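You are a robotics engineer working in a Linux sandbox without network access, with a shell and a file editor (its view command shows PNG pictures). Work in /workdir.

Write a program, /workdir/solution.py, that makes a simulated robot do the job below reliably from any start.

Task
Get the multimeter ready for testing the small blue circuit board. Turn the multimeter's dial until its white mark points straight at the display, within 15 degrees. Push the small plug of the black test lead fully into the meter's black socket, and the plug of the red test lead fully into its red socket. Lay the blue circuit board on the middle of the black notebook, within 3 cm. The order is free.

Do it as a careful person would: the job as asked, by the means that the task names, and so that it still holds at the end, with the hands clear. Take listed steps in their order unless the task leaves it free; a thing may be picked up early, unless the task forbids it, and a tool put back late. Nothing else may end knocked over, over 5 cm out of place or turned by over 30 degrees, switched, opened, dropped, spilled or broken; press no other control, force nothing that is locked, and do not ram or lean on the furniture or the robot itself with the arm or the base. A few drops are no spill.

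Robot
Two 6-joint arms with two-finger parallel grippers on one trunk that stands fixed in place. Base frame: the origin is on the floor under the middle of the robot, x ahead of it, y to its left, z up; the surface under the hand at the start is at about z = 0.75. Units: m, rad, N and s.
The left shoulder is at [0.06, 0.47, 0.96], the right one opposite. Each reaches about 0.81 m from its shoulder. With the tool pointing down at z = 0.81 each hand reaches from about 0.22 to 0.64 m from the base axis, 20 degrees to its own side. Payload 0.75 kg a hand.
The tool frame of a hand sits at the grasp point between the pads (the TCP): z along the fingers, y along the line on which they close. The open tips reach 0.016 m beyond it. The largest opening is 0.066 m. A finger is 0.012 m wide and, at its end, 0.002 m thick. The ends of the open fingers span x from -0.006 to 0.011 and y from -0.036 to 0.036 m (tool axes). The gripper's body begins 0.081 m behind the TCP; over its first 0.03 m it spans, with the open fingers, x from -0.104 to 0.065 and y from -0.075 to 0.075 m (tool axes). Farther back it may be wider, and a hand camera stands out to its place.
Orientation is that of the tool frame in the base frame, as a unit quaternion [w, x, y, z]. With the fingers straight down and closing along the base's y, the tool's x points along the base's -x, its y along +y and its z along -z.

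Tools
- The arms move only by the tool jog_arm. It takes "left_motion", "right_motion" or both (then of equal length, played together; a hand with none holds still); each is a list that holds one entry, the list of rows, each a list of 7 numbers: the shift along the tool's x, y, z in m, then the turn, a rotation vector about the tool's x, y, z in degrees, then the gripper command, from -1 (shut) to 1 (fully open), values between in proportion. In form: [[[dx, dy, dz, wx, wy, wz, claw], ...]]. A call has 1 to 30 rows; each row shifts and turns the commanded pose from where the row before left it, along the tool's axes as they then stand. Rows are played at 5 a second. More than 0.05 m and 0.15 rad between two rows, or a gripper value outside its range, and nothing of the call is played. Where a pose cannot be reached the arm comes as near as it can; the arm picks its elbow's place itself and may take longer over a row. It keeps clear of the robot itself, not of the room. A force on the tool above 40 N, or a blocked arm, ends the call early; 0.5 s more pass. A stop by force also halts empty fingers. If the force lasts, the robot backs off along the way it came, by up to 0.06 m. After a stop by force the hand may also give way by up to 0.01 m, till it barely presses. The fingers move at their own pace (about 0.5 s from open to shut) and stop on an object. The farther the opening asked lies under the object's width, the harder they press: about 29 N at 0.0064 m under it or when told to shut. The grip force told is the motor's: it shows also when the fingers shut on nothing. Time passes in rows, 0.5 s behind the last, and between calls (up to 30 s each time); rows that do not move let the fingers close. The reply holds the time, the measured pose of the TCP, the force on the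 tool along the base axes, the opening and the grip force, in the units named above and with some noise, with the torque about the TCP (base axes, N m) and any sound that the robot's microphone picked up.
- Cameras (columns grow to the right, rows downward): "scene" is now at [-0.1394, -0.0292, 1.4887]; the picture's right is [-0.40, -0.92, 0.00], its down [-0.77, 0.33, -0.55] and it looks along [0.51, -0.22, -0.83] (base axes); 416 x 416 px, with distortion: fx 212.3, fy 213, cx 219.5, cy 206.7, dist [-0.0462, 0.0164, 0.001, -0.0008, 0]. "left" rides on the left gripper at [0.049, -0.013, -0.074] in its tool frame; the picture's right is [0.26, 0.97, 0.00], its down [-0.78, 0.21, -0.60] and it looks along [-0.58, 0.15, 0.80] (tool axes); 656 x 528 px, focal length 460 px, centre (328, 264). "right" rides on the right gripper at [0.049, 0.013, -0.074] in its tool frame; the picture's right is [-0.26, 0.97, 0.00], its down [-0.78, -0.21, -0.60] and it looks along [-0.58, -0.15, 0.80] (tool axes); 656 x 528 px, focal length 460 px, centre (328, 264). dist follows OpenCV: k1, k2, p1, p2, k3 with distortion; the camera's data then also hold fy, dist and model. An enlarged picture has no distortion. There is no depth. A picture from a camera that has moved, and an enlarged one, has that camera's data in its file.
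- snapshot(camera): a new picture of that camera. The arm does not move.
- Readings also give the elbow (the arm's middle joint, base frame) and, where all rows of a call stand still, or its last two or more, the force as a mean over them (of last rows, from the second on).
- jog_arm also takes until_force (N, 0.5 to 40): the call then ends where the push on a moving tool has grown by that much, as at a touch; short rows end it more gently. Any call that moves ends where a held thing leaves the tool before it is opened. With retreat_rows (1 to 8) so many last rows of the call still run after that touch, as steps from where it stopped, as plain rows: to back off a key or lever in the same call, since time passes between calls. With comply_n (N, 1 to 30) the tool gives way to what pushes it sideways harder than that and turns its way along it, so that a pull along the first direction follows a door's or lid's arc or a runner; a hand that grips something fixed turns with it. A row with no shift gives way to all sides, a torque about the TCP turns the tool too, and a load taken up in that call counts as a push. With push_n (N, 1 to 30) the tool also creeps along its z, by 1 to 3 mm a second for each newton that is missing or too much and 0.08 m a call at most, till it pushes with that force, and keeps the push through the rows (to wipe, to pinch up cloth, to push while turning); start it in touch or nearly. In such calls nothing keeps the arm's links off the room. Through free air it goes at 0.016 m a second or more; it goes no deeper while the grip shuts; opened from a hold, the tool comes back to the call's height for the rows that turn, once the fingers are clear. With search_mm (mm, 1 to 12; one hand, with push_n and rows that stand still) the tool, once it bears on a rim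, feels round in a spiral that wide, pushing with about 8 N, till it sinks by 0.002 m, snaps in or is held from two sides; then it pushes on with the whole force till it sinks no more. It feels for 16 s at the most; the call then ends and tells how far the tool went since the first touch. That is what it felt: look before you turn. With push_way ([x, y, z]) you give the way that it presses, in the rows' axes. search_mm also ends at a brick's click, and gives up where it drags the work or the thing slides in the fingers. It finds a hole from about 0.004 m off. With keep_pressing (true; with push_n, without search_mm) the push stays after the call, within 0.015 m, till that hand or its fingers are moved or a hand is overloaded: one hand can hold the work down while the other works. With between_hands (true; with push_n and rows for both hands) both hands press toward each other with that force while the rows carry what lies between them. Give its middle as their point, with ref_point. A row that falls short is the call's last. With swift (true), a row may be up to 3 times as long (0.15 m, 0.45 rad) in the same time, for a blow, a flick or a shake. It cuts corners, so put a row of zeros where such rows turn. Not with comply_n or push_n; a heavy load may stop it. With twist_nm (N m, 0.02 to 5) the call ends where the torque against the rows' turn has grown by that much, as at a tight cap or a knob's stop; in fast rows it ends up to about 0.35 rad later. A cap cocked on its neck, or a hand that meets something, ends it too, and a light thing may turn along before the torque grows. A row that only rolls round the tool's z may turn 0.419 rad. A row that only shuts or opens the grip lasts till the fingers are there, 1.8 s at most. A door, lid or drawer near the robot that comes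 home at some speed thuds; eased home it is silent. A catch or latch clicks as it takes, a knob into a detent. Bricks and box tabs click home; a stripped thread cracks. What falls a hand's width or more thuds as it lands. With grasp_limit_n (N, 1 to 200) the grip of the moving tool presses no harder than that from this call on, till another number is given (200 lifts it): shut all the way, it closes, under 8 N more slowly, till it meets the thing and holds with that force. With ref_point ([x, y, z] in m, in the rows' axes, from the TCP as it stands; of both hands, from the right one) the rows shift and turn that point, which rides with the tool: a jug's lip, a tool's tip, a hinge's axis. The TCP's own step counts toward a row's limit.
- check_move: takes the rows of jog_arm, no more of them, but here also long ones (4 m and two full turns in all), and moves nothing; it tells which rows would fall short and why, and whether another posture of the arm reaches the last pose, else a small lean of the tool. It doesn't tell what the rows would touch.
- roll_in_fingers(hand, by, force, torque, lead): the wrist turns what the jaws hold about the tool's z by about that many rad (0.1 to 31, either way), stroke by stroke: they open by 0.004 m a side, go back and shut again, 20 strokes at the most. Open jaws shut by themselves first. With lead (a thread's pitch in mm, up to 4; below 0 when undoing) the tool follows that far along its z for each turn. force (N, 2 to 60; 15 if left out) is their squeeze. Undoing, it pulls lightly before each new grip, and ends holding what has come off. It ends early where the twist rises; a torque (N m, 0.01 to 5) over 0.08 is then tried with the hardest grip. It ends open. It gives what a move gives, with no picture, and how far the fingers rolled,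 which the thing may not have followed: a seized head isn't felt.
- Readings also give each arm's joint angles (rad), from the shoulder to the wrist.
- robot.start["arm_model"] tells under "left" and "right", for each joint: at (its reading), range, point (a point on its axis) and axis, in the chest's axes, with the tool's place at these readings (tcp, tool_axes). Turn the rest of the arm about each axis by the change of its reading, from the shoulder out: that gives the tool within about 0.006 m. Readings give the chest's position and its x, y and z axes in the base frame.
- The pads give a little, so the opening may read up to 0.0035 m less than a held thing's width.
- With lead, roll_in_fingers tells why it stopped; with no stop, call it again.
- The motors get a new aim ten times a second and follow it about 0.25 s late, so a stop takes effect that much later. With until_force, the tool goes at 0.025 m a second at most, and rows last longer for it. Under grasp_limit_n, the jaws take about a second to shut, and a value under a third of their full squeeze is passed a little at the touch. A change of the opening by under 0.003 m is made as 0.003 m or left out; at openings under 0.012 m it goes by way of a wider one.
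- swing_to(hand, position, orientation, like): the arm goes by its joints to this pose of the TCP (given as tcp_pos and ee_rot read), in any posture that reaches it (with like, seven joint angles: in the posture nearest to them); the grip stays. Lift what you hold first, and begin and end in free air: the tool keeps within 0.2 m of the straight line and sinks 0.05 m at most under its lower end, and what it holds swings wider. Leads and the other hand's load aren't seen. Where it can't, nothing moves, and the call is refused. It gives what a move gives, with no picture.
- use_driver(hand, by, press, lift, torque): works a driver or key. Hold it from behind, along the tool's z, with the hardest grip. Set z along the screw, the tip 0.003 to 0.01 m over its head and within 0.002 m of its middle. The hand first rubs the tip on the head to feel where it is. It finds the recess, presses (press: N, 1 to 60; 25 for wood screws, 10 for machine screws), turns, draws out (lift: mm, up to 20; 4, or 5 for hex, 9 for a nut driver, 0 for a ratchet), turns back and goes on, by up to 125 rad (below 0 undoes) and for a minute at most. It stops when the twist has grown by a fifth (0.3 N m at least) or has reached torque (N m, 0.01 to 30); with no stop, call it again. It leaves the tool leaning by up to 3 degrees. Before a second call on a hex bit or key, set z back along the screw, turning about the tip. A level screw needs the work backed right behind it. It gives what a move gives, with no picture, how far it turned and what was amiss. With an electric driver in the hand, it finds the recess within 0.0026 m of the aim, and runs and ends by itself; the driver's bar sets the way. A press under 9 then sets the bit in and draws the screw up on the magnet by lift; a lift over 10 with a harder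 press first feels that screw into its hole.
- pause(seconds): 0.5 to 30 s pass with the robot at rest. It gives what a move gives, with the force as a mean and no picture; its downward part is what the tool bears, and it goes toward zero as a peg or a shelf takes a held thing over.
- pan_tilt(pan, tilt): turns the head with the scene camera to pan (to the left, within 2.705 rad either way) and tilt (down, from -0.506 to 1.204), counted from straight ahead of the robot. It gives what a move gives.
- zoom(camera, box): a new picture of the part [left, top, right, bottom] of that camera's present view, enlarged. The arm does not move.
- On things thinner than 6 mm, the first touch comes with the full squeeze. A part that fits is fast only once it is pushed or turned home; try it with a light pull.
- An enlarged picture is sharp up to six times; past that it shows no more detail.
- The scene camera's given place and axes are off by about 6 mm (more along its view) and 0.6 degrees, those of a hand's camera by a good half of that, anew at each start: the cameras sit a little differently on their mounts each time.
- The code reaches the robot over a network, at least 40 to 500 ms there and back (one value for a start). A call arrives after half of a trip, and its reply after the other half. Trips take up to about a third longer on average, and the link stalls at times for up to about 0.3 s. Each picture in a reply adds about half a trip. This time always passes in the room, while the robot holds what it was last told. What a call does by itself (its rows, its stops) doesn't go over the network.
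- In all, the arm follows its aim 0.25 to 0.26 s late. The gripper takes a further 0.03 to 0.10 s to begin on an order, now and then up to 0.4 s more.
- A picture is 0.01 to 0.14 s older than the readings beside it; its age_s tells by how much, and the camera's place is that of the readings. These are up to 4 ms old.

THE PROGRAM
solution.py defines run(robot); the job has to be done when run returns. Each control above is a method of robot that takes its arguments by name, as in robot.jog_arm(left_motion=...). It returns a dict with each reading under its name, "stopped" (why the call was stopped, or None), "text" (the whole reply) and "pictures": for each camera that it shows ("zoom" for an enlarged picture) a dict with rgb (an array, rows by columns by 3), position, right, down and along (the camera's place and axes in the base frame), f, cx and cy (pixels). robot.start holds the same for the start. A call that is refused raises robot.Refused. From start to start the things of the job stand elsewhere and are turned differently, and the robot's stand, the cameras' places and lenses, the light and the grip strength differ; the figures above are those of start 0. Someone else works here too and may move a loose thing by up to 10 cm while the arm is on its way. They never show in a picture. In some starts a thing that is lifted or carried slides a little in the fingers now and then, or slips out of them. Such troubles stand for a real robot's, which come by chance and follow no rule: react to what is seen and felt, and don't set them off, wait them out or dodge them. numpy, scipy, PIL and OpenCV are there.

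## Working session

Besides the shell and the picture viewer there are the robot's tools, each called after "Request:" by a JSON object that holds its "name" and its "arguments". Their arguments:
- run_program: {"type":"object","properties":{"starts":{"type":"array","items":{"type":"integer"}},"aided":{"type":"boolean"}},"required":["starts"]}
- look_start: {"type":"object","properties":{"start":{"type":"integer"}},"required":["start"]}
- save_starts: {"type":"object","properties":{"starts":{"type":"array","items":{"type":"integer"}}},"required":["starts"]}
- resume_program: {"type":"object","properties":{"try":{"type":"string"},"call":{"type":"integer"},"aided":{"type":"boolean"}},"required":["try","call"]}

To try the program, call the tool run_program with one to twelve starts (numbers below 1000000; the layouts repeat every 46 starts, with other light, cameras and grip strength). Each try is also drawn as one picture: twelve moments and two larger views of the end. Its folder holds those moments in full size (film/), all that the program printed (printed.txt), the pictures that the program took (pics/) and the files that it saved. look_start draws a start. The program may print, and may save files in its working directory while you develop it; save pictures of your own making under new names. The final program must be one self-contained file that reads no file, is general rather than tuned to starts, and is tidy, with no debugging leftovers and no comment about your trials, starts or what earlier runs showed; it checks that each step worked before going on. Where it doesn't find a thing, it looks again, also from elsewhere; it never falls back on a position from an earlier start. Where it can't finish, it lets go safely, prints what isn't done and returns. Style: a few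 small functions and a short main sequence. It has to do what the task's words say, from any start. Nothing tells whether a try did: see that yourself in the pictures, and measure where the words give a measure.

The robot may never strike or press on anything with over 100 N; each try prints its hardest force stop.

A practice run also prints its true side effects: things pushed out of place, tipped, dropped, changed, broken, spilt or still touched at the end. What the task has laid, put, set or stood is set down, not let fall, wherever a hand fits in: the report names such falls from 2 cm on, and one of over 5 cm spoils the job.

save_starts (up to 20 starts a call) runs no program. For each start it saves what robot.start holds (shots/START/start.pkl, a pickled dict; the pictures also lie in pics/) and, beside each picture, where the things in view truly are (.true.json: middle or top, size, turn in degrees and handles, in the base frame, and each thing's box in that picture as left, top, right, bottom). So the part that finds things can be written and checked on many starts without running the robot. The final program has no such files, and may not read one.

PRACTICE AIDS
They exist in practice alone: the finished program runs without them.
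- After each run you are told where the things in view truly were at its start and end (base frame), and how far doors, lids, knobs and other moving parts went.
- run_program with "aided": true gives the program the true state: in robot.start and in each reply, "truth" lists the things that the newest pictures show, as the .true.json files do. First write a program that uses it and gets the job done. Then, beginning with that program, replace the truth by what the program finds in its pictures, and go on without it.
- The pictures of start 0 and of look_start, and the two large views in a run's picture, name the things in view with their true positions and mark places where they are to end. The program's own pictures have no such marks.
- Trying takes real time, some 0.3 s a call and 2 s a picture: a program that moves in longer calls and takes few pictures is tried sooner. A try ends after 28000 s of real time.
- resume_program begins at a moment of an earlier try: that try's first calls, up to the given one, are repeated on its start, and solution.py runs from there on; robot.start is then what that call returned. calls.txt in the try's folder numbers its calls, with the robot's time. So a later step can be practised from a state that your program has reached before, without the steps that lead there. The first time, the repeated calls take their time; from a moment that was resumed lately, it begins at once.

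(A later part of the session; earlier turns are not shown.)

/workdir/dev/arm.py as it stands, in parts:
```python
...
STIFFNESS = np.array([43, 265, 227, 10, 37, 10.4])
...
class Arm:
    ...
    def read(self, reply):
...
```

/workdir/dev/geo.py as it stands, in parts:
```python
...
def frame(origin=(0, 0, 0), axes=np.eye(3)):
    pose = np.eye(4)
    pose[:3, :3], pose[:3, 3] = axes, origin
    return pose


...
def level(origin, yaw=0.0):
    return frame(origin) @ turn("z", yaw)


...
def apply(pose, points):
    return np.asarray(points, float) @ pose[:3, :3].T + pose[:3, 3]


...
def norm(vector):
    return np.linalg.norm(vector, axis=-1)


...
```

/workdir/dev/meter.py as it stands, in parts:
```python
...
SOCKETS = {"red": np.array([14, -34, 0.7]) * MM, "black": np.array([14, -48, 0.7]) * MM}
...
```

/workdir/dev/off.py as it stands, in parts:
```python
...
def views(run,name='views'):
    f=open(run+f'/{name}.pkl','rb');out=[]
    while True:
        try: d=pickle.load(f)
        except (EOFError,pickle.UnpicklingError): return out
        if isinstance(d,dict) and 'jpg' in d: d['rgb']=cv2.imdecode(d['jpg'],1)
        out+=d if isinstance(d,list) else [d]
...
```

Request:
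{"name": "run_program", "arguments": {"starts": [8,13,1,10,11,12,14,15], "aided": true}}

```text
start 8: the program ran to its end; ended at 279 s after 166 calls; force stops 0; side effects: none; picture: runs/031_start8/film.png
truly, at the start (base frame, m): range dial middle [0.352, 0.066, 0.78], turned to 45.0 degrees (shut 0.0, open 270.0); test lead plug middle [0.384, -0.009, 0.757], turned 13.0 degrees; multimeter middle [0.348, 0.067, 0.763], turned 82.0 degrees; salvaged circuit board middle [0.291, -0.024, 0.754], turned -119.0 degrees; notebook middle [0.574, 0.005, 0.756], turned 92.0 degrees; test probe middle [0.342, -0.16, 0.755], turned -89.0 degrees; test lead middle [0.291, 0.249, 0.741]; test lead middle [0.26, 0.084, 0.752]; spare circuit board middle [0.42, -0.14, 0.754], turned -90.0 degrees; test probe middle [0.398, 0.29, 0.755], turned -90.0 degrees; small battery middle [0.529, 0.238, 0.759], turned -78.0 degrees; small battery middle [0.511, 0.296, 0.759], turned -87.0 degrees; case screw middle [0.552, 0.157, 0.756], turned 50.0 degrees; small battery middle [0.545, 0.295, 0.759], turned -91.0 degrees; ruler middle [0.476, -0.26, 0.751], turned -90.0 degrees; case screw middle [0.566, 0.147, 0.756], turned -50.0 degrees
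truly, at the end (base frame, m): range dial middle [0.346, 0.067, 0.78], turned to 45.0 degrees (shut 0.0, open 270.0); test lead plug middle [0.388, -0.003, 0.757], turned 19.0 degrees; multimeter middle [0.342, 0.067, 0.763], turned 82.0 degrees; test lead plug middle [0.377, 0.072, 0.784], turned 40.0 degrees; salvaged circuit board middle [0.291, -0.024, 0.754], turned -119.0 degrees; notebook middle [0.574, 0.005, 0.756], turned 92.0 degrees; test lead middle [0.302, 0.064, 0.766]; test lead middle [0.321, 0.222, 0.755]; case screw middle [0.552, 0.157, 0.756], turned 50.0 degrees; screw tray middle [0.575, 0.15, 0.756], turned -94.0 degrees; test probe middle [0.338, -0.142, 0.755], turned -91.0 degrees; small battery middle [0.529, 0.238, 0.759], turned -78.0 degrees; spare circuit board middle [0.42, -0.14, 0.754], turned -90.0 degrees; test probe middle [0.398, 0.29, 0.755], turned -90.0 degrees; small battery middle [0.574, 0.239, 0.759], turned -98.0 degrees; small battery middle [0.511, 0.296, 0.759], turned -87.0 degrees
truly, parts that move: range dial turns from 0 (shut) to 270 (open) degrees: 45 at the start, 45 to 45 on the way, 45 at the end
the multimeter is not where it was seen
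the multimeter is not where it was seen
PLAN black 1.29 right flip 180 tilt 32 swing -90
PLAN black 1.87 right flip 180 tilt 32 swing -90
PLAN red 0.22 left flip 0 tilt 12 swing 30
PUSH left 0.074 34 False
PUSH left 0.072 18 True

start 13: the program ran to its end; ended at 292 s after 181 calls; force stops 0; side effects: none; picture: runs/031_start13/film.png
truly, at the start (base frame, m): range dial middle [0.417, -0.006, 0.78], turned to 45.0 degrees (shut 0.0, open 270.0); multimeter middle [0.416, -0.002, 0.763], turned 12.0 degrees; test lead plug middle [0.34, 0.117, 0.757], turned -165.0 degrees; salvaged circuit board middle [0.401, -0.131, 0.754], turned 86.0 degrees; notebook middle [0.626, -0.076, 0.756], turned 14.0 degrees; test probe middle [0.34, -0.21, 0.756], turned -90.0 degrees; spare circuit board middle [0.42, -0.19, 0.754], turned -90.0 degrees; test probe middle [0.398, 0.24, 0.755], turned -90.0 degrees; test lead middle [0.417, 0.245, 0.753]; small battery middle [0.529, 0.188, 0.759], turned -78.0 degrees; case screw middle [0.552, 0.108, 0.756], turned 50.0 degrees; ruler middle [0.476, -0.31, 0.751], turned -90.0 degrees; small battery middle [0.511, 0.246, 0.759], turned -87.0 degrees; case screw middle [0.566, 0.097, 0.756], turned -50.0 degrees; glass fuse middle [0.542, -0.252, 0.757], turned -98.0 degrees; test lead middle [0.222, -0.036, 0.68]
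truly, at the end (base frame, m): range dial middle [0.415, -0.006, 0.78], turned to 45.0 degrees (shut 0.0, open 270.0); multimeter middle [0.414, -0.002, 0.763], turned 11.0 degrees; test lead plug middle [0.433, -0.031, 0.784], turned -64.0 degrees; salvaged circuit board middle [0.401, -0.131, 0.754], turned 86.0 degrees; notebook middle [0.626, -0.076, 0.756], turned 14.0 degrees; spare circuit board middle [0.42, -0.19, 0.754], turned -90.0 degrees; screw tray middle [0.575, 0.1, 0.756], turned -94.0 degrees; test probe middle [0.3, -0.177, 0.755], turned -43.0 degrees; case screw middle [0.593, 0.094, 0.756], turned -10.0 degrees; small battery middle [0.529, 0.188, 0.759], turned -78.0 degrees; glass fuse middle [0.542, -0.252, 0.757], turned -98.0 degrees; test lead middle [0.423, 0.231, 0.756]; blown fuse middle [0.582, -0.254, 0.757], turned -88.0 degrees; steel parts dish middle [0.35, -0.43, 0.771], turned -90.0 degrees; battery tray middle [0.56, 0.22, 0.758], turned -88.0 degrees; test probe middle [0.398, 0.24, 0.755], turned -90.0 degrees
truly, parts that move: range dial turns from 0 (shut) to 270 (open) degrees: 45 at the start, 45 to 45 on the way, 45 at the end
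the plug is not in the fingers
the black plug was not found
PLAN black 1.15 right flip 0 tilt -22 swing -60
PLAN red 0.73 left flip 180 tilt 32 swing 15
PUSH left 0.075 34 False
PUSH left 0.044 34 False
PUSH left 0.02 26 True

start 1: the program ran to its end; ended at 200 s after 117 calls; force stops 0; side effects: none; picture: runs/031_start1/film.png
truly, at the start (base frame, m): range dial middle [0.417, 0.065, 0.78], turned to 45.0 degrees (shut 0.0, open 270.0); multimeter middle [0.417, 0.069, 0.763], turned 4.0 degrees; test lead plug middle [0.38, -0.029, 0.757], turned -94.0 degrees; salvaged circuit board middle [0.42, -0.127, 0.754], turned -109.0 degrees; notebook middle [0.583, -0.048, 0.756], turned -89.0 degrees; test probe middle [0.341, -0.21, 0.756], turned -90.0 degrees; spare circuit board middle [0.42, -0.19, 0.754], turned -90.0 degrees; test lead middle [0.35, 0.198, 0.752]; test probe middle [0.403, 0.24, 0.755], turned -89.0 degrees; ruler middle [0.476, -0.31, 0.751], turned -90.0 degrees; glass fuse middle [0.542, -0.253, 0.757], turned -98.0 degrees; small battery middle [0.529, 0.188, 0.759], turned -78.0 degrees; case screw middle [0.552, 0.107, 0.756], turned 50.0 degrees; small battery middle [0.511, 0.246, 0.759], turned -87.0 degrees; case screw middle [0.566, 0.097, 0.756], turned -50.0 degrees; steel parts dish middle [0.35, -0.43, 0.771], turned -90.0 degrees
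truly, at the end (base frame, m): range dial middle [0.417, 0.062, 0.78], turned to 45.0 degrees (shut 0.0, open 270.0); test lead plug middle [0.43, 0.011, 0.784], turned 49.0 degrees; multimeter middle [0.417, 0.066, 0.763], turned 3.0 degrees; test lead plug middle [0.431, 0.034, 0.784], turned -71.0 degrees; salvaged circuit board middle [0.42, -0.127, 0.754], turned -109.0 degrees; notebook middle [0.583, -0.048, 0.756], turned -89.0 degrees; case screw middle [0.552, 0.107, 0.756], turned 50.0 degrees; screw tray middle [0.575, 0.1, 0.756], turned -94.0 degrees; case screw middle [0.594, 0.094, 0.756], turned -10.0 degrees; small battery middle [0.529, 0.188, 0.759], turned -78.0 degrees; test lead middle [0.355, 0.201, 0.756]; test lead middle [0.255, -0.015, 0.723]; test probe middle [0.403, 0.24, 0.755], turned -89.0 degrees; spare circuit board middle [0.42, -0.19, 0.754], turned -90.0 degrees; small battery middle [0.511, 0.246, 0.759], turned -87.0 degrees; battery tray middle [0.56, 0.22, 0.758], turned -88.0 degrees
truly, parts that move: range dial turns from 0 (shut) to 270 (open) degrees: 45 at the start, 45 to 45 on the way, 45 at the end
PLAN black 0.77 right flip 180 tilt 22 swing -45
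PUSH right 0.04 18 True
PLAN red 1.0 left flip 180 tilt 22 swing 15
PUSH left 0.07 10 True

start 10: the program ran to its end; ended at 304 s after 154 calls; force stops 0; side effects: none; picture: runs/031_start10/film.png
truly, at the start (base frame, m): range dial middle [0.432, -0.008, 0.78], turned to 45.0 degrees (shut 0.0, open 270.0); multimeter middle [0.428, -0.008, 0.763], turned 91.0 degrees; salvaged circuit board middle [0.356, -0.157, 0.754], turned -37.0 degrees; notebook middle [0.647, -0.083, 0.756], turned -91.0 degrees; test probe middle [0.342, -0.26, 0.755], turned -89.0 degrees; spare circuit board middle [0.42, -0.24, 0.754], turned -90.0 degrees; test lead middle [0.315, 0.203, 0.754]; test probe middle [0.398, 0.19, 0.755], turned -90.0 degrees; test lead middle [0.248, 0.033, 0.73]; small battery middle [0.529, 0.138, 0.759], turned -78.0 degrees; small battery middle [0.511, 0.196, 0.759], turned -87.0 degrees; case screw middle [0.552, 0.058, 0.756], turned 50.0 degrees; small battery middle [0.545, 0.195, 0.759], turned -91.0 degrees; case screw middle [0.566, 0.047, 0.756], turned -50.0 degrees; battery tray middle [0.56, 0.17, 0.758], turned -88.0 degrees; small battery middle [0.574, 0.139, 0.759], turned -98.0 degrees
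truly, at the end (base frame, m): range dial middle [0.431, -0.007, 0.78], turned to 45.0 degrees (shut 0.0, open 270.0); test lead plug middle [0.481, 0.014, 0.784], turned -118.0 degrees; multimeter middle [0.427, -0.007, 0.763], turned 91.0 degrees; test lead plug middle [0.459, 0.009, 0.784], turned -10.0 degrees; salvaged circuit board middle [0.356, -0.157, 0.754], turned -37.0 degrees; notebook middle [0.647, -0.083, 0.756], turned -91.0 degrees; test lead middle [0.354, -0.005, 0.763]; case screw middle [0.552, 0.058, 0.756], turned 50.0 degrees; case screw middle [0.566, 0.047, 0.756], turned -50.0 degrees; screw tray middle [0.575, 0.05, 0.756], turned -94.0 degrees; case screw middle [0.579, 0.056, 0.756], turned 5.0 degrees; case screw middle [0.593, 0.044, 0.756], turned -10.0 degrees; test lead middle [0.384, 0.144, 0.762]; small battery middle [0.529, 0.138, 0.759], turned -78.0 degrees; battery tray middle [0.56, 0.17, 0.758], turned -88.0 degrees; test probe middle [0.398, 0.19, 0.755], turned -90.0 degrees
truly, parts that move: range dial turns from 0 (shut) to 270 (open) degrees: 45 at the start, 45 to 45 on the way, 45 at the end
PLAN black 2.13 right flip 0 tilt 22 swing 60
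PUSH right 0.032 6 True
PLAN red 0.0 left flip 0 tilt 12 swing None
STOPOVER [330.  60. 750.] yaw 180.0 z [0. 0. 1.]
PLAN red 0.78 left flip 180 tilt 32 swing -15
PUSH left 0.056 26 False

start 11: the program ran to its end; ended at 237 s after 118 calls; force stops 0; side effects: none; picture: runs/031_start11/film.png
truly, at the start (base frame, m): range dial middle [0.352, 0.102, 0.78], turned to 45.0 degrees (shut 0.0, open 270.0); multimeter middle [0.348, 0.103, 0.763], turned 76.0 degrees; salvaged circuit board middle [0.346, -0.042, 0.754], turned -86.0 degrees; notebook middle [0.563, -0.056, 0.756], turned 89.0 degrees; test probe middle [0.35, 0.24, 0.756], turned -90.0 degrees; small battery middle [0.479, 0.188, 0.759], turned -78.0 degrees; small battery middle [0.461, 0.246, 0.759], turned -87.0 degrees; spare circuit board middle [0.37, -0.19, 0.754], turned -90.0 degrees; test probe middle [0.292, -0.21, 0.755], turned -89.0 degrees; small battery middle [0.495, 0.245, 0.759], turned -91.0 degrees; test lead middle [0.324, 0.301, 0.753]; battery tray middle [0.51, 0.22, 0.758], turned -88.0 degrees; small battery middle [0.524, 0.189, 0.759], turned -98.0 degrees; case screw middle [0.502, 0.107, 0.756], turned 50.0 degrees; small battery middle [0.529, 0.245, 0.759], turned -95.0 degrees; case screw middle [0.529, 0.106, 0.756], turned 5.0 degrees
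truly, at the end (base frame, m): range dial middle [0.351, 0.103, 0.78], turned to 45.0 degrees (shut 0.0, open 270.0); test lead plug middle [0.401, 0.099, 0.784], turned 92.0 degrees; multimeter middle [0.347, 0.104, 0.763], turned 76.0 degrees; test lead plug middle [0.382, 0.109, 0.784], turned -14.0 degrees; salvaged circuit board middle [0.346, -0.042, 0.754], turned -86.0 degrees; notebook middle [0.563, -0.056, 0.756], turned 89.0 degrees; case screw middle [0.502, 0.107, 0.756], turned 50.0 degrees; small battery middle [0.479, 0.188, 0.759], turned -78.0 degrees; case screw middle [0.516, 0.097, 0.756], turned -50.0 degrees; screw tray middle [0.525, 0.1, 0.756], turned -94.0 degrees; case screw middle [0.529, 0.106, 0.756], turned 5.0 degrees; test lead middle [0.339, 0.246, 0.758]; test probe middle [0.352, 0.24, 0.755], turned -89.0 degrees; small battery middle [0.461, 0.246, 0.759], turned -87.0 degrees; small battery middle [0.524, 0.189, 0.759], turned -98.0 degrees; case screw middle [0.544, 0.094, 0.756], turned -10.0 degrees
truly, parts that move: range dial turns from 0 (shut) to 270 (open) degrees: 45 at the start, 45 to 45 on the way, 45 at the end
PLAN black 0.61 left flip 0 tilt 2 swing -75
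PUSH left 0.098 10 True
PLAN red 0.52 left flip 180 tilt 2 swing 0
PUSH left 0.105 14 True

start 12: the program ran to its end; ended at 263 s after 137 calls; force stops 0; side effects: none; picture: runs/031_start12/film.png
truly, at the start (base frame, m): range dial middle [0.442, -0.011, 0.78], turned to 45.0 degrees (shut 0.0, open 270.0); test lead plug middle [0.391, -0.122, 0.757], turned 53.0 degrees; multimeter middle [0.442, -0.007, 0.763], turned -1.0 degrees; test lead plug middle [0.297, 0.095, 0.757], turned 104.0 degrees; salvaged circuit board middle [0.435, -0.119, 0.754], turned 0.0 degrees; notebook middle [0.64, -0.118, 0.756], turned 94.0 degrees; test probe middle [0.342, -0.26, 0.755], turned -90.0 degrees; spare circuit board middle [0.42, -0.24, 0.754], turned -90.0 degrees; test lead middle [0.323, -0.005, 0.753]; test lead middle [0.351, 0.17, 0.752]; ruler middle [0.476, -0.36, 0.751], turned -90.0 degrees; glass fuse middle [0.542, -0.303, 0.757], turned -98.0 degrees; test probe middle [0.402, 0.19, 0.755], turned -90.0 degrees; blown fuse middle [0.582, -0.304, 0.757], turned -88.0 degrees; steel parts dish middle [0.35, -0.48, 0.771], turned -90.0 degrees; power resistor middle [0.536, -0.408, 0.758], turned -84.0 degrees
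truly, at the end (base frame, m): range dial middle [0.441, -0.01, 0.78], turned to 45.0 degrees (shut 0.0, open 270.0); test lead plug middle [0.451, -0.064, 0.784], turned 59.0 degrees; multimeter middle [0.441, -0.006, 0.763], turned -1.0 degrees; test lead plug middle [0.299, 0.095, 0.76], turned 97.0 degrees; salvaged circuit board middle [0.435, -0.119, 0.754], turned 0.0 degrees; notebook middle [0.64, -0.118, 0.756], turned 94.0 degrees; test lead middle [0.356, 0.176, 0.753]; test lead middle [0.343, -0.001, 0.754]; test probe middle [0.402, 0.19, 0.755], turned -90.0 degrees; small battery middle [0.529, 0.138, 0.759], turned -78.0 degrees; small battery middle [0.511, 0.196, 0.759], turned -87.0 degrees; case screw middle [0.552, 0.057, 0.756], turned 50.0 degrees; small battery middle [0.545, 0.195, 0.759], turned -91.0 degrees; case screw middle [0.566, 0.047, 0.756], turned -50.0 degrees; battery tray middle [0.56, 0.17, 0.758], turned -88.0 degrees; small battery middle [0.574, 0.139, 0.759], turned -98.0 degrees
truly, parts that move: range dial turns from 0 (shut) to 270 (open) degrees: 45 at the start, 45 to 45 on the way, 45 at the end
the multimeter is not where it was seen
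the multimeter is not where it was seen
PLAN black 0.42 right flip 180 tilt 12 swing -30
PUSH right 0.052 14 True
PLAN red 1.27 left flip 180 tilt 32 swing 30
PLAN red 1.31 left flip 180 tilt 32 swing 30

start 14: the program ran to its end; ended at 290 s after 145 calls; force stops 0; side effects: none; picture: runs/031_start14/film.png
truly, at the start (base frame, m): range dial middle [0.351, 0.092, 0.78], turned to 45.0 degrees (shut 0.0, open 270.0); multimeter middle [0.351, 0.096, 0.763], turned 7.0 degrees; salvaged circuit board middle [0.249, -0.098, 0.754], turned -24.0 degrees; notebook middle [0.583, -0.069, 0.756], turned -90.0 degrees; spare circuit board middle [0.37, -0.19, 0.754], turned -90.0 degrees; glass fuse middle [0.492, -0.252, 0.757], turned -98.0 degrees; ruler middle [0.426, -0.31, 0.751], turned -90.0 degrees; test probe middle [0.292, -0.21, 0.755], turned -90.0 degrees; blown fuse middle [0.532, -0.254, 0.757], turned -88.0 degrees; test lead middle [0.287, 0.109, 0.752]; glass fuse middle [0.572, -0.255, 0.757], turned -78.0 degrees; power resistor middle [0.486, -0.358, 0.758], turned -84.0 degrees; parts tray middle [0.535, -0.32, 0.758], turned -92.0 degrees; test probe middle [0.351, 0.24, 0.756], turned -90.0 degrees; power resistor middle [0.53, -0.36, 0.758], turned -89.0 degrees; small battery middle [0.479, 0.188, 0.759], turned -78.0 degrees
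truly, at the end (base frame, m): range dial middle [0.343, 0.095, 0.78], turned to 45.0 degrees (shut 0.0, open 270.0); test lead plug middle [0.29, 0.006, 0.761], turned -60.0 degrees; multimeter middle [0.343, 0.099, 0.763], turned 0.0 degrees; test lead plug middle [0.352, 0.058, 0.784], turned 37.0 degrees; salvaged circuit board middle [0.249, -0.098, 0.754], turned -24.0 degrees; notebook middle [0.583, -0.069, 0.756], turned -90.0 degrees; test lead middle [0.195, 0.017, 0.718]; test lead middle [0.289, 0.134, 0.758]; test probe middle [0.291, -0.177, 0.755], turned -89.0 degrees; spare circuit board middle [0.37, -0.19, 0.754], turned -90.0 degrees; case screw middle [0.502, 0.108, 0.756], turned 50.0 degrees; test probe middle [0.351, 0.24, 0.756], turned -90.0 degrees; screw tray middle [0.525, 0.1, 0.756], turned -94.0 degrees; case screw middle [0.529, 0.106, 0.756], turned 5.0 degrees; small battery middle [0.479, 0.188, 0.759], turned -78.0 degrees; steel parts dish middle [0.3, -0.43, 0.771], turned -90.0 degrees
truly, parts that move: range dial turns from 0 (shut) to 270 (open) degrees: 45 at the start, 45 to 45 on the way, 45 at the end
the multimeter is not where it was seen
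a place is out of the left arm's reach
PLAN red 0.77 left flip 0 tilt 12 swing 90
PUSH left 0.081 10 True
PLAN black 1.51 left flip 180 tilt 2 swing 0
PLAN black 1.28 left flip 180 tilt 12 swing 0
STOPOVER [330. -30. 750.] yaw 120.0 z [0. 0. 1.]

start 15: the program ran to its end; ended at 225 s after 122 calls; force stops 0; side effects: none; picture: runs/031_start15/film.png
truly, at the start (base frame, m): range dial middle [0.39, 0.098, 0.78], turned to 45.0 degrees (shut 0.0, open 270.0); test lead plug middle [0.39, -0.032, 0.757], turned -31.0 degrees; multimeter middle [0.391, 0.094, 0.763], turned -172.0 degrees; salvaged circuit board middle [0.401, -0.128, 0.754], turned 135.0 degrees; notebook middle [0.619, -0.065, 0.756], turned 1.0 degrees; test lead middle [0.345, 0.168, 0.755]; test probe middle [0.402, 0.24, 0.755], turned -90.0 degrees; test probe middle [0.342, -0.21, 0.755], turned -89.0 degrees; test lead middle [0.249, 0.016, 0.723]; small battery middle [0.529, 0.188, 0.759], turned -78.0 degrees; spare circuit board middle [0.42, -0.19, 0.754], turned -90.0 degrees; small battery middle [0.511, 0.246, 0.759], turned -87.0 degrees; case screw middle [0.552, 0.107, 0.756], turned 50.0 degrees; case screw middle [0.566, 0.097, 0.756], turned -50.0 degrees; small battery middle [0.545, 0.245, 0.759], turned -91.0 degrees; small battery middle [0.574, 0.189, 0.759], turned -98.0 degrees
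truly, at the end (base frame, m): range dial middle [0.389, 0.098, 0.78], turned to 45.0 degrees (shut 0.0, open 270.0); test lead plug middle [0.364, 0.143, 0.784], turned 7.0 degrees; multimeter middle [0.389, 0.094, 0.763], turned -173.0 degrees; test lead plug middle [0.371, 0.124, 0.784], turned 96.0 degrees; salvaged circuit board middle [0.401, -0.128, 0.754], turned 135.0 degrees; notebook middle [0.619, -0.065, 0.756], turned 1.0 degrees; test lead middle [0.345, 0.178, 0.76]; test probe middle [0.402, 0.24, 0.755], turned -90.0 degrees; small battery middle [0.529, 0.188, 0.759], turned -78.0 degrees; case screw middle [0.552, 0.107, 0.756], turned 50.0 degrees; small battery middle [0.511, 0.246, 0.759], turned -87.0 degrees; test lead middle [0.238, 0.026, 0.715]; screw tray middle [0.575, 0.1, 0.756], turned -94.0 degrees; small battery middle [0.545, 0.245, 0.759], turned -91.0 degrees; case screw middle [0.579, 0.106, 0.756], turned 5.0 degrees; battery tray middle [0.56, 0.22, 0.758], turned -88.0 degrees
truly, parts that move: range dial turns from 0 (shut) to 270 (open) degrees: 45 at the start, 45 to 45 on the way, 45 at the end
PLAN black 1.26 left flip 180 tilt 22 swing 90
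PUSH left 0.185 6 True
PLAN red 0.68 left flip 0 tilt -10 swing 0
PUSH left 0.096 10 True
```

```bash
cd /workdir; ls -la runs/031_*/*.pkl | awk '{print $5,$9}' | tr '\n' ' '; cat > a47.py <<'E'
exec(''.join(open(f'dev/{n}.py').read() for n in ('geo','dbg','meter','shape','plug','held','off')))
def true_off(T,colour,place=None):
    m=[t for t in T if t['name']=='multimeter'];P=[t for t in T if t['name']=='test lead plug']
    return m,P
if __name__=='__main__':
  D=views('runs/031_start1','notes')
  d=[d for d in D if d['tag']=='over'][0]
  for t in d['truth']:
    if t['name'] in('multimeter','test lead plug','range dial'): print(t)
E
python3 a47.py
```

```text
89991 runs/031_start1/notes.pkl 4683755 runs/031_start1/views.pkl 116193 runs/031_start10/notes.pkl 6082211 runs/031_start10/views.pkl 90438 runs/031_start11/notes.pkl 4342487 runs/031_start11/views.pkl 90346 runs/031_start12/notes.pkl 4412396 runs/031_start12/views.pkl 132408 runs/031_start13/notes.pkl 6581283 runs/031_start13/views.pkl 99645 runs/031_start14/notes.pkl 6648288 runs/031_start14/views.pkl 95028 runs/031_start15/notes.pkl 4102409 runs/031_start15/views.pkl 114419 runs/031_start8/notes.pkl 6146346 runs/031_start8/views.pkl {'name': 'range dial', 'centre': [0.417, 0.065, 0.78], 'handles': [[0.417, 0.065, 0.783]], 'moves': 'turns', 'axis': [0.0, 0.0, -1.0], 'pivot': [0.417, 0.065, 0.776], 'now': 45.0, 'shut_open': [0.0, 270.0]}
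{'name': 'test lead plug', 'centre': [0.431, 0.013, 0.795], 'size': [0.021, 0.009, 0.015], 'yaw': 49.0, 'tilt': 0, 'foot_top_z': [0.788, 0.803]}
{'name': 'multimeter', 'centre': [0.417, 0.069, 0.763], 'size': [0.068, 0.126, 0.026], 'yaw': 4.0, 'tilt': 0, 'foot_top_z': [0.75, 0.776]}
```

```bash
cd /workdir && cat > a47.py <<'E'
exec(''.join(open(f'dev/{n}.py').read() for n in ('geo','dbg','meter','shape','plug','held','off')))
def true_off(T,colour,near):
    "true plug base relative to the socket, base axes, mm"
    m=[t for t in T if t['name']=='multimeter'];P=[t for t in T if t['name']=='test lead plug'];k=[t for t in T if t['name']=='range dial']
    if not(m and P): return None
    M=level([*m[0]['centre'][:2],0.776],m[0]['yaw'])@frame([0,-0.004,0])
    if k: M[:2,3]=(M[:2,3]+k[0]['pivot'][:2])/2
    S=apply(M,SOCKETS[colour]*[1,1,0])
    p=min(P,key=lambda t:norm((apply(level(t['centre'],t['yaw']+180),[0.006,0,0])*0+apply(level(t['centre'],t['yaw']+180),[-0.006,0,0])-S)[:2]))
    return (apply(level(p['centre'],p['yaw']+180),[-0.006,0,-0.0075])-S)*1e3,p['tilt']
if __name__=='__main__':
  for run in sorted(glob.glob('runs/'+sys.argv[1]+'_*')):
    print(run);c=None
    for d in views(run,'notes'):
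        if d['tag'] in('over','in'):
            c=d['colour'];est=(d['plug'][:3,3]-apply(d['meter'],SOCKETS[c]*[1,1,0]))*1e3;t=true_off(d['truth'],c,None)
            if t: print(' ',d['tag'],c[0],d['n_'],'true',np.round(t[0],1),t[1],'err',np.round(est-t[0],1))
        if d['tag']=='touch':
            t=true_off(d['truth'],c,None)
            if t: print('  touch  true',np.round(t[0],1),t[1],'enc',np.round(d['off']*1e3,1))
E
python3 a47.py 031
```

```text
runs/031_start1
  over b 18 true [ 0.5 -0.6 11.5] 0 err [-0.4 -0.4  0.6]
  over b 20 true [-0.5 -0.6  5.5] 1 err [-0.2 -0.2 -0. ]
  touch  true [-0.6  0.5  1.5] 1 enc [ 0.  -0.6  1.7]
  in b 24 true [ 0.3 -0.2  0.5] 1 err [-0.8  0.2  0.7]
  over r 33 true [ 2.1 -1.5 11.5] 0 err [-1.   1.   0.5]
  over r 35 true [ 0.1 -1.5  5.5] 1 err [-0.2  0.9  0.7]
  touch  true [ 0.1 -0.5  1.5] 0 enc [-0.2 -0.4  0.7]
  in r 39 true [ 0.1 -0.5  0.5] 0 err [-0.5  0.8  1. ]
runs/031_start10
  over b 18 true [-0.4 -0.6  9.5] 2 err [-1.2 -0.4  1.2]
  over b 20 true [0.3 1.9 6.5] 1 err [ 0.6  0.8 -0.2]
  touch  true [-0.9 -0.2  0.5] 0 enc [-0.2 -1.6  0.1]
  in b 24 true [-0.9 -0.2  0.5] 0 err [ 0.6 -0.1  0.4]
  over r 40 true [ 0.8 -0.6  9.5] 1 err [-0.6  0.   1.1]
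  over r 42 true [ 1.  -3.3  5.5] 1 err [-0.3  1.   0.7]
  touch  true [0.1 0.  1.5] 1 enc [-0.7 -0.   0.5]
  in r 46 true [0.2 0.3 0.5] 2 err [-1.1 -0.4  0.9]
runs/031_start11
  over b 18 true [ 1.  -2.  12.5] 0 err [-0.2 -0.5 -0.3]
  over b 20 true [-0.1  0.   6.5] 0 err [ 0.  -0.8 -0.4]
  touch  true [-0.   0.9  1.5] 0 enc [-1.1  0.9  0.7]
  in b 24 true [-0.   0.9  0.5] 0 err [-0.  -0.8  0.2]
  over r 33 true [1.4 0.7 8.5] 0 err [-1.6 -0.5  1.9]
  over r 35 true [ 1.4 -0.2  4.5] 2 err [-0.9  0.2  2.2]
  touch  true [0.5 0.2 2.5] 3 enc [-0.1  0.2  3.2]
  in r 39 true [ 0.5 -0.8  1.5] 0 err [-1.6  0.8  1.3]
runs/031_start12
  over b 14 true [ 1.   0.4 10.5] 1 err [-0.4 -0.1 -0.3]
  over b 16 true [-0.   0.4  6.5] 1 err [ 0.1  0.8 -0.8]
  touch  true [-1.  -0.6  1.5] 1 enc [-0.8  0.4  0.5]
  in b 20 true [-0.  -0.6  0.5] 0 err [ 0.3  1.6 -0.5]
runs/031_start13
  over r 28 true [-1.  -2.1 13.5] 1 err [ 0.3  1.3 -0.3]
  over r 30 true [-1.  -2.   6.5] 1 err [ 0.8  0.7 -0.4]
  touch  true [-0.5  0.3  2.5] 2 enc [-0.4  0.5  1. ]
  over r 34 true [ 1.9 -1.8 12.5] 10 err [0.2 0.5 1. ]
  over r 36 true [ 0.  -1.7  6.5] 0 err [-0.7  0.6  0.4]
  touch  true [0.4 0.2 1.5] 0 enc [0.2 0.2 1.5]
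  over r 40 true [ 0.6  0.3 14.5] 6 err [-0.9 -0.   1.2]
  over r 42 true [ 0.5 -1.7  7.5] 1 err [-1.1  0.2 -0.1]
  touch  true [0.  0.3 1.5] 0 enc [-0.3  0.4  1.7]
  in r 46 true [0.5 0.3 2.5] 0 err [-0.7 -0.2 -1.2]
runs/031_start14
  over r 18 true [-0.8 -2.5  8.5] 1 err [0.6 0.2 0.9]
  over r 20 true [-0.2 -1.8  4.5] 1 err [0.8 0.3 1.3]
  touch  true [-0.4  0.1  1.5] 1 enc [1.  0.2 1.9]
  in r 24 true [0.6 0.1 0.5] 0 err [1.4 3.6 4.4]
  over b 41 true [-1.  -0.3 11.5] 1 err [ 1.3 -2.   2. ]
  over b 43 true [-2.  -0.3  4.5] 4 err [ 1.  -0.9 11.1]
runs/031_start15
  over b 18 true [ 1.3  0.3 10.5] 1 err [-1.6 -0.7  0.3]
  over b 20 true [1.3 1.2 5.5] 1 err [-2.2 -0.8  1.4]
  touch  true [-0.4 -0.5  0.5] 1 enc [-0.5  0.1  1.5]
  in b 24 true [-0.4 -0.5  0.5] 1 err [-0.6  0.3  0.9]
  over r 33 true [ 0.6 -0.4 10.5] 1 err [-0.6  1.1  1.5]
  over r 35 true [1.4 0.5 6.5] 3 err [ 0.6 -0.3  0.1]
  touch  true [-0.3 -0.1  1.5] 1 enc [-0.2 -0.   1.7]
  in r 39 true [-0.2 -0.   0.5] 0 err [-0.3  1.5  2.3]
runs/031_start8
  over r 34 true [-1.  -3.2 12.5] 0 err [-0.4  0.2  0.2]
  over r 36 true [-2.  -1.2  5.5] 1 err [-0.   0.9  0.6]
  touch  true [-2.9 -2.7  0.5] 1 enc [-0.4  0.4 -0.2]
  over r 40 true [-2.9 -3.6 14.5] 1 err [0.4 0.6 0.6]
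  over r 42 true [-2.9 -1.6  4.5] 1 err [-0.1  0.2  0.6]
  touch  true [-0.2  0.2  1.5] 2 enc [ 0.1 -0.5  1.3]
```

```bash
cd /workdir && for s in 13 10; do grep -E '^(PLAN|PUSH|  press|  over|HEARD|TROUB|STOP|see held)' runs/031_start$s/log.txt | cut -c1-100 | tail -n $([ $s = 13 ] && echo 48 || echo 14); echo; done; cat > a48.py <<'E'
exec(''.join(open(f'dev/{n}.py').read() for n in ('geo','dbg','meter','shape','plug','held','arm','off')))
for run in sorted(glob.glob('runs/031_*'))[:4]:
  for name in ('left','right'):
    D=[d for d in views(run,'notes') if d['tag']=='jog' and d['arm']==name]
    if len(D)<20: continue
    X=[];Y=[]
    for d in D:
        pose,J=d['J'];w=np.r_[d['force']@pose[:3,:3],np.array(d['torque'])@pose[:3,:3]]
        X.append(d['aim']-d['q']);Y.append(-J.T@w)
    X,Y=np.array(X),np.array(Y);o=[]
    for j in range(6):
        A=np.c_[Y[:,j],np.ones(len(Y))];c=np.linalg.lstsq(A,X[:,j],rcond=None)[0];r=X[:,j]-A@c
        dd=np.diff(X[:,j])-np.diff(Y[:,j])/STIFFNESS[j]
        o.append(f"K{1/c[0]:.0f} s{c[1]*1e3:.0f} r{r.std()*1e3:.1f} d{np.median(abs(dd))*1e3:.1f}")
    print(run[9:],name,len(D),' | '.join(o))
E
python3 a48.py
```

```text
PLAN black 1.15 right flip 0 tilt -22 swing -60
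TROUBLE the plug is not in the fingers
TROUBLE the black plug was not found
PLAN red 0.73 left flip 180 tilt 32 swing 15
see held 1.78 [ 0.3  0.2 -0.4  0.4 -0.5 -0.7] 0.0075
see held 1.78 [ 0.1  0.1  0.  -0.1 -0.1 -0.5] 0.0077
see held 1.63 [ 0.1  0.   0.  -0.  -0.1 -0.7] 0.0077
  over [-0.5  1.2 12.5  0.8 -1.1 -0.9]
see held 1.69 [-0.8 -0.  -0.3  0.4  0.6 -0.2] 0.0077
  over [-1.1  0.8  5.4  0.1  0.7 -0.5]
  press 6 [-0.4  0.5  1. ] [-3.2  1.6  9.6] False
  press 10 [-0.5  0.8  0.9] [ 9.3 -9.8 12.8] False
  press 14 [-1.2  1.6  0.6] [ 6.4 -8.3 14.3] False
  press 18 [-1.7  2.2 -0. ] [ 2.6 -3.1 16.5] False
  press 22 [-1.6  2.1 -0.1] [ 12.9 -17.2  20.5] False
  press 26 [-1.5  2.3 -0.3] [ 1.5 -2.1 21.6] False
  press 30 [-1.   2.  -0.8] [ 7.7 -7.  25.9] False
  press 34 [-1.6  2.1 -1.7] [-0.7  5.2 28.2] False
PUSH left 0.075 34 False
see held 1.57 [-1.8 -0.2  1.8 -1.4  9.  -1.1] 0.0077
  over [-2.2 -1.1 12.8 -0.6  9.  -0.7]
see held 1.75 [-0.2  0.  -0.1  0.2  0.4 -0.2] 0.0077
  over [-0.7  1.1  6.2  0.1  0.5 -0.3]
  press 6 [0.2 0.2 1.5] [  8.4 -10.8   9.4] False
  press 10 [0.1 0.3 1.3] [ 4.9 -6.2 10.1] False
  press 14 [-0.2  0.7  1.3] [  8.5 -12.3  14.2] False
  press 18 [-0.3  0.8  1.2] [ 17.5 -25.1  16.6] False
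  press 22 [-0.8  1.2  0.9] [ 10.9 -14.4  19.6] False
  press 26 [-0.8  1.7  0.3] [ 10.8 -16.5  21.7] False
  press 30 [-1.   3.2 -1.5] [ 3.4 -5.7 25.1] False
  press 34 [-1.   2.7 -1.6] [ 5.7 -2.7 28. ] False
PUSH left 0.044 34 False
see held 1.65 [-1.6 -0.1  1.9 -0.1  5.8  0.1] 0.0077
  over [ 0.3  0.2 15.   0.3  5.6  0.1]
see held 1.69 [-0.1  0.  -0.   0.1  0.2  0.3] 0.0077
  over [-1.1  1.3  6.7 -0.2  0.7  0. ]
  press 6 [-0.3  0.4  1.7] [ 3.5 -4.8  8.3] False
  press 10 [-0.8  1.3  1.5] [-10.5  15.4  10. ] False
  press 14 [-0.8  1.1  1.3] [ 14.9 -18.2  17.4] False
  press 18 [-0.6  0.9  1.2] [ 14.3 -18.1  21. ] False
  press 22 [-0.7  0.9  1.1] [ 3.5 -2.3 22.4] False
HEARD ['heard: snap']
  press 26 [-0.6  1.3  0.2] [ 16.9 -20.1  26.1] True
PUSH left 0.02 26 True
see held 1.49 [-0.5  0.   0.2  0.1  2.2  0. ] 0.0077

see held 1.62 [ 0.1  0.   0.1 -0.2 -0.  -0.2] 0.0078
see held 1.6 [-0.   0.  -0.   0.2 -0.1  0.3] 0.0077
  over [-0.3  0.4  9.9 -0.6  0.5  0.3]
see held 1.7 [-0.9 -0.1 -0.4  0.5  0.8 -0.9] 0.0077
  over [-1.3  1.9  5.5 -0.4  1.3 -2. ]
  press 6 [-0.7 -0.   0.5] [-2.4  7.4 12. ] False
  press 10 [-1.6 -0.2 -0. ] [ 4.5  0.4 13.3] False
  press 14 [-2.   0.3 -0.5] [  8.9 -15.3  15.8] False
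  press 18 [-2.2  0.9 -1.4] [-2.  -2.3 18. ] False
  press 22 [-2.6  1.4 -2.1] [-11.7   6.6  22.3] False
  press 26 [-0.7  1.7 -3.7] [ -5.  -10.2  22.5] False
PUSH left 0.056 26 False
HEARD ['heard: snap']
see held 1.86 [-0.5 -0.1  3.4 -1.1  4.3  0.9] 0.0079

start1 left 31 K1853 s5 r2.6 d8.2 | K325 s-2 r17.2 d13.0 | K1124 s-1 r7.9 d12.0 | K108 s-5 r4.2 d17.4 | K-3853 s4 r9.3 d41.2 | K29 s7 r23.9 d5.0
start1 right 35 K359 s-0 r2.2 d8.3 | K277 s1 r13.9 d9.7 | K637 s5 r9.0 d10.1 | K120 s-1 r5.7 d15.9 | K1753 s4 r7.6 d51.5 | K8 s-15 r21.8 d4.4
start10 left 60 K213 s2 r5.7 d14.6 | K202 s-4 r14.9 d10.3 | K693 s1 r6.6 d10.9 | K71 s5 r8.8 d18.3 | K1218 s4 r4.5 d43.3 | K42 s-4 r8.7 d5.1
start10 right 32 K-80225 s-2 r2.2 d11.6 | K251 s-4 r16.2 d12.6 | K1941 s-5 r5.5 d16.5 | K174 s2 r2.8 d24.6 | K2095 s-1 r4.7 d68.7 | K31 s-7 r5.0 d5.6
start11 left 58 K1340 s-0 r2.3 d7.0 | K200 s-4 r14.3 d9.3 | K801 s1 r6.5 d11.2 | K103 s6 r3.5 d10.1 | K13860 s3 r6.2 d36.6 | K12 s-1 r26.5 d5.6
start12 left 42 K210 s3 r14.4 d9.2 | K-2655 s6 r28.6 d13.9 | K625 s5 r12.2 d15.7 | K-8 s4 r34.3 d17.5 | K-119 s-10 r84.9 d91.9 | K3 s-8 r210.4 d7.1
start12 right 36 K283 s1 r2.7 d10.3 | K299 s-11 r18.5 d12.2 | K1961 s4 r6.1 d10.5 | K719 s4 r2.6 d11.8 | K3924 s-1 r6.4 d52.1 | K-18 s-9 r22.3 d5.6
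```

```bash
cd /workdir; ls; cat mk.sh; wc -l dev/*.py
```

```text
__pycache__
a1.py
a10.py
a11.py
a12.py
a13.py
a14.py
a15.py
a16.py
a17.py
a18.py
a19.py
a2.py
a20.py
a21.py
a22.py
a23.py
a24.py
a25.py
a3.py
a30.py
a31.py
a32.py
a33.py
a34.py
a35.py
a36.py
a37.py
a38.py
a39.py
a4.py
a40.py
a41.py
a42.py
a43.py
a44.py
a45.py
a46.py
a47.py
a48.py
a5.py
a6.py
a7.py
a8.py
a9.py
boardset.pkl
dev
dev_025
dev_026
dev_029
ed.py
mk.sh
mont.py
pics
plugres.pkl
plugres0.pkl
runs
shots
solution.py
start0
summ.py
vw.py
vw2.py
vw3.py
#!/bin/bash
cd /workdir/dev; cat geo.py dbg.py meter.py shape.py plug.py held.py arm.py bench.py dial.py board.py lead.py "$@" > ../solution.py; python3 -m py_compile ../solution.py
   299 dev/arm.py
    93 dev/arm0.py
   163 dev/arm1.py
   199 dev/arm2.py
    34 dev/base.py
   161 dev/bench.py
   110 dev/board.py
    16 dev/dbg.py
    40 dev/dial.py
    22 dev/e10.py
    15 dev/e11.py
    43 dev/e12.py
    16 dev/e13.py
     6 dev/e14.py
     9 dev/e15.py
    15 dev/e16.py
    17 dev/e17.py
    28 dev/e2.py
    24 dev/e3.py
    32 dev/e4.py
    83 dev/e5.py
    31 dev/e6.py
    25 dev/e7.py
    15 dev/e8.py
    23 dev/e9.py
   125 dev/geo.py
    82 dev/held.py
    23 dev/kin.py
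   222 dev/lead.py
    34 dev/main.py
   145 dev/meter.py
    20 dev/off.py
    59 dev/plug.py
    46 dev/plug0.py
    97 dev/shape.py
    34 dev/xlib.py
  2406 total
```

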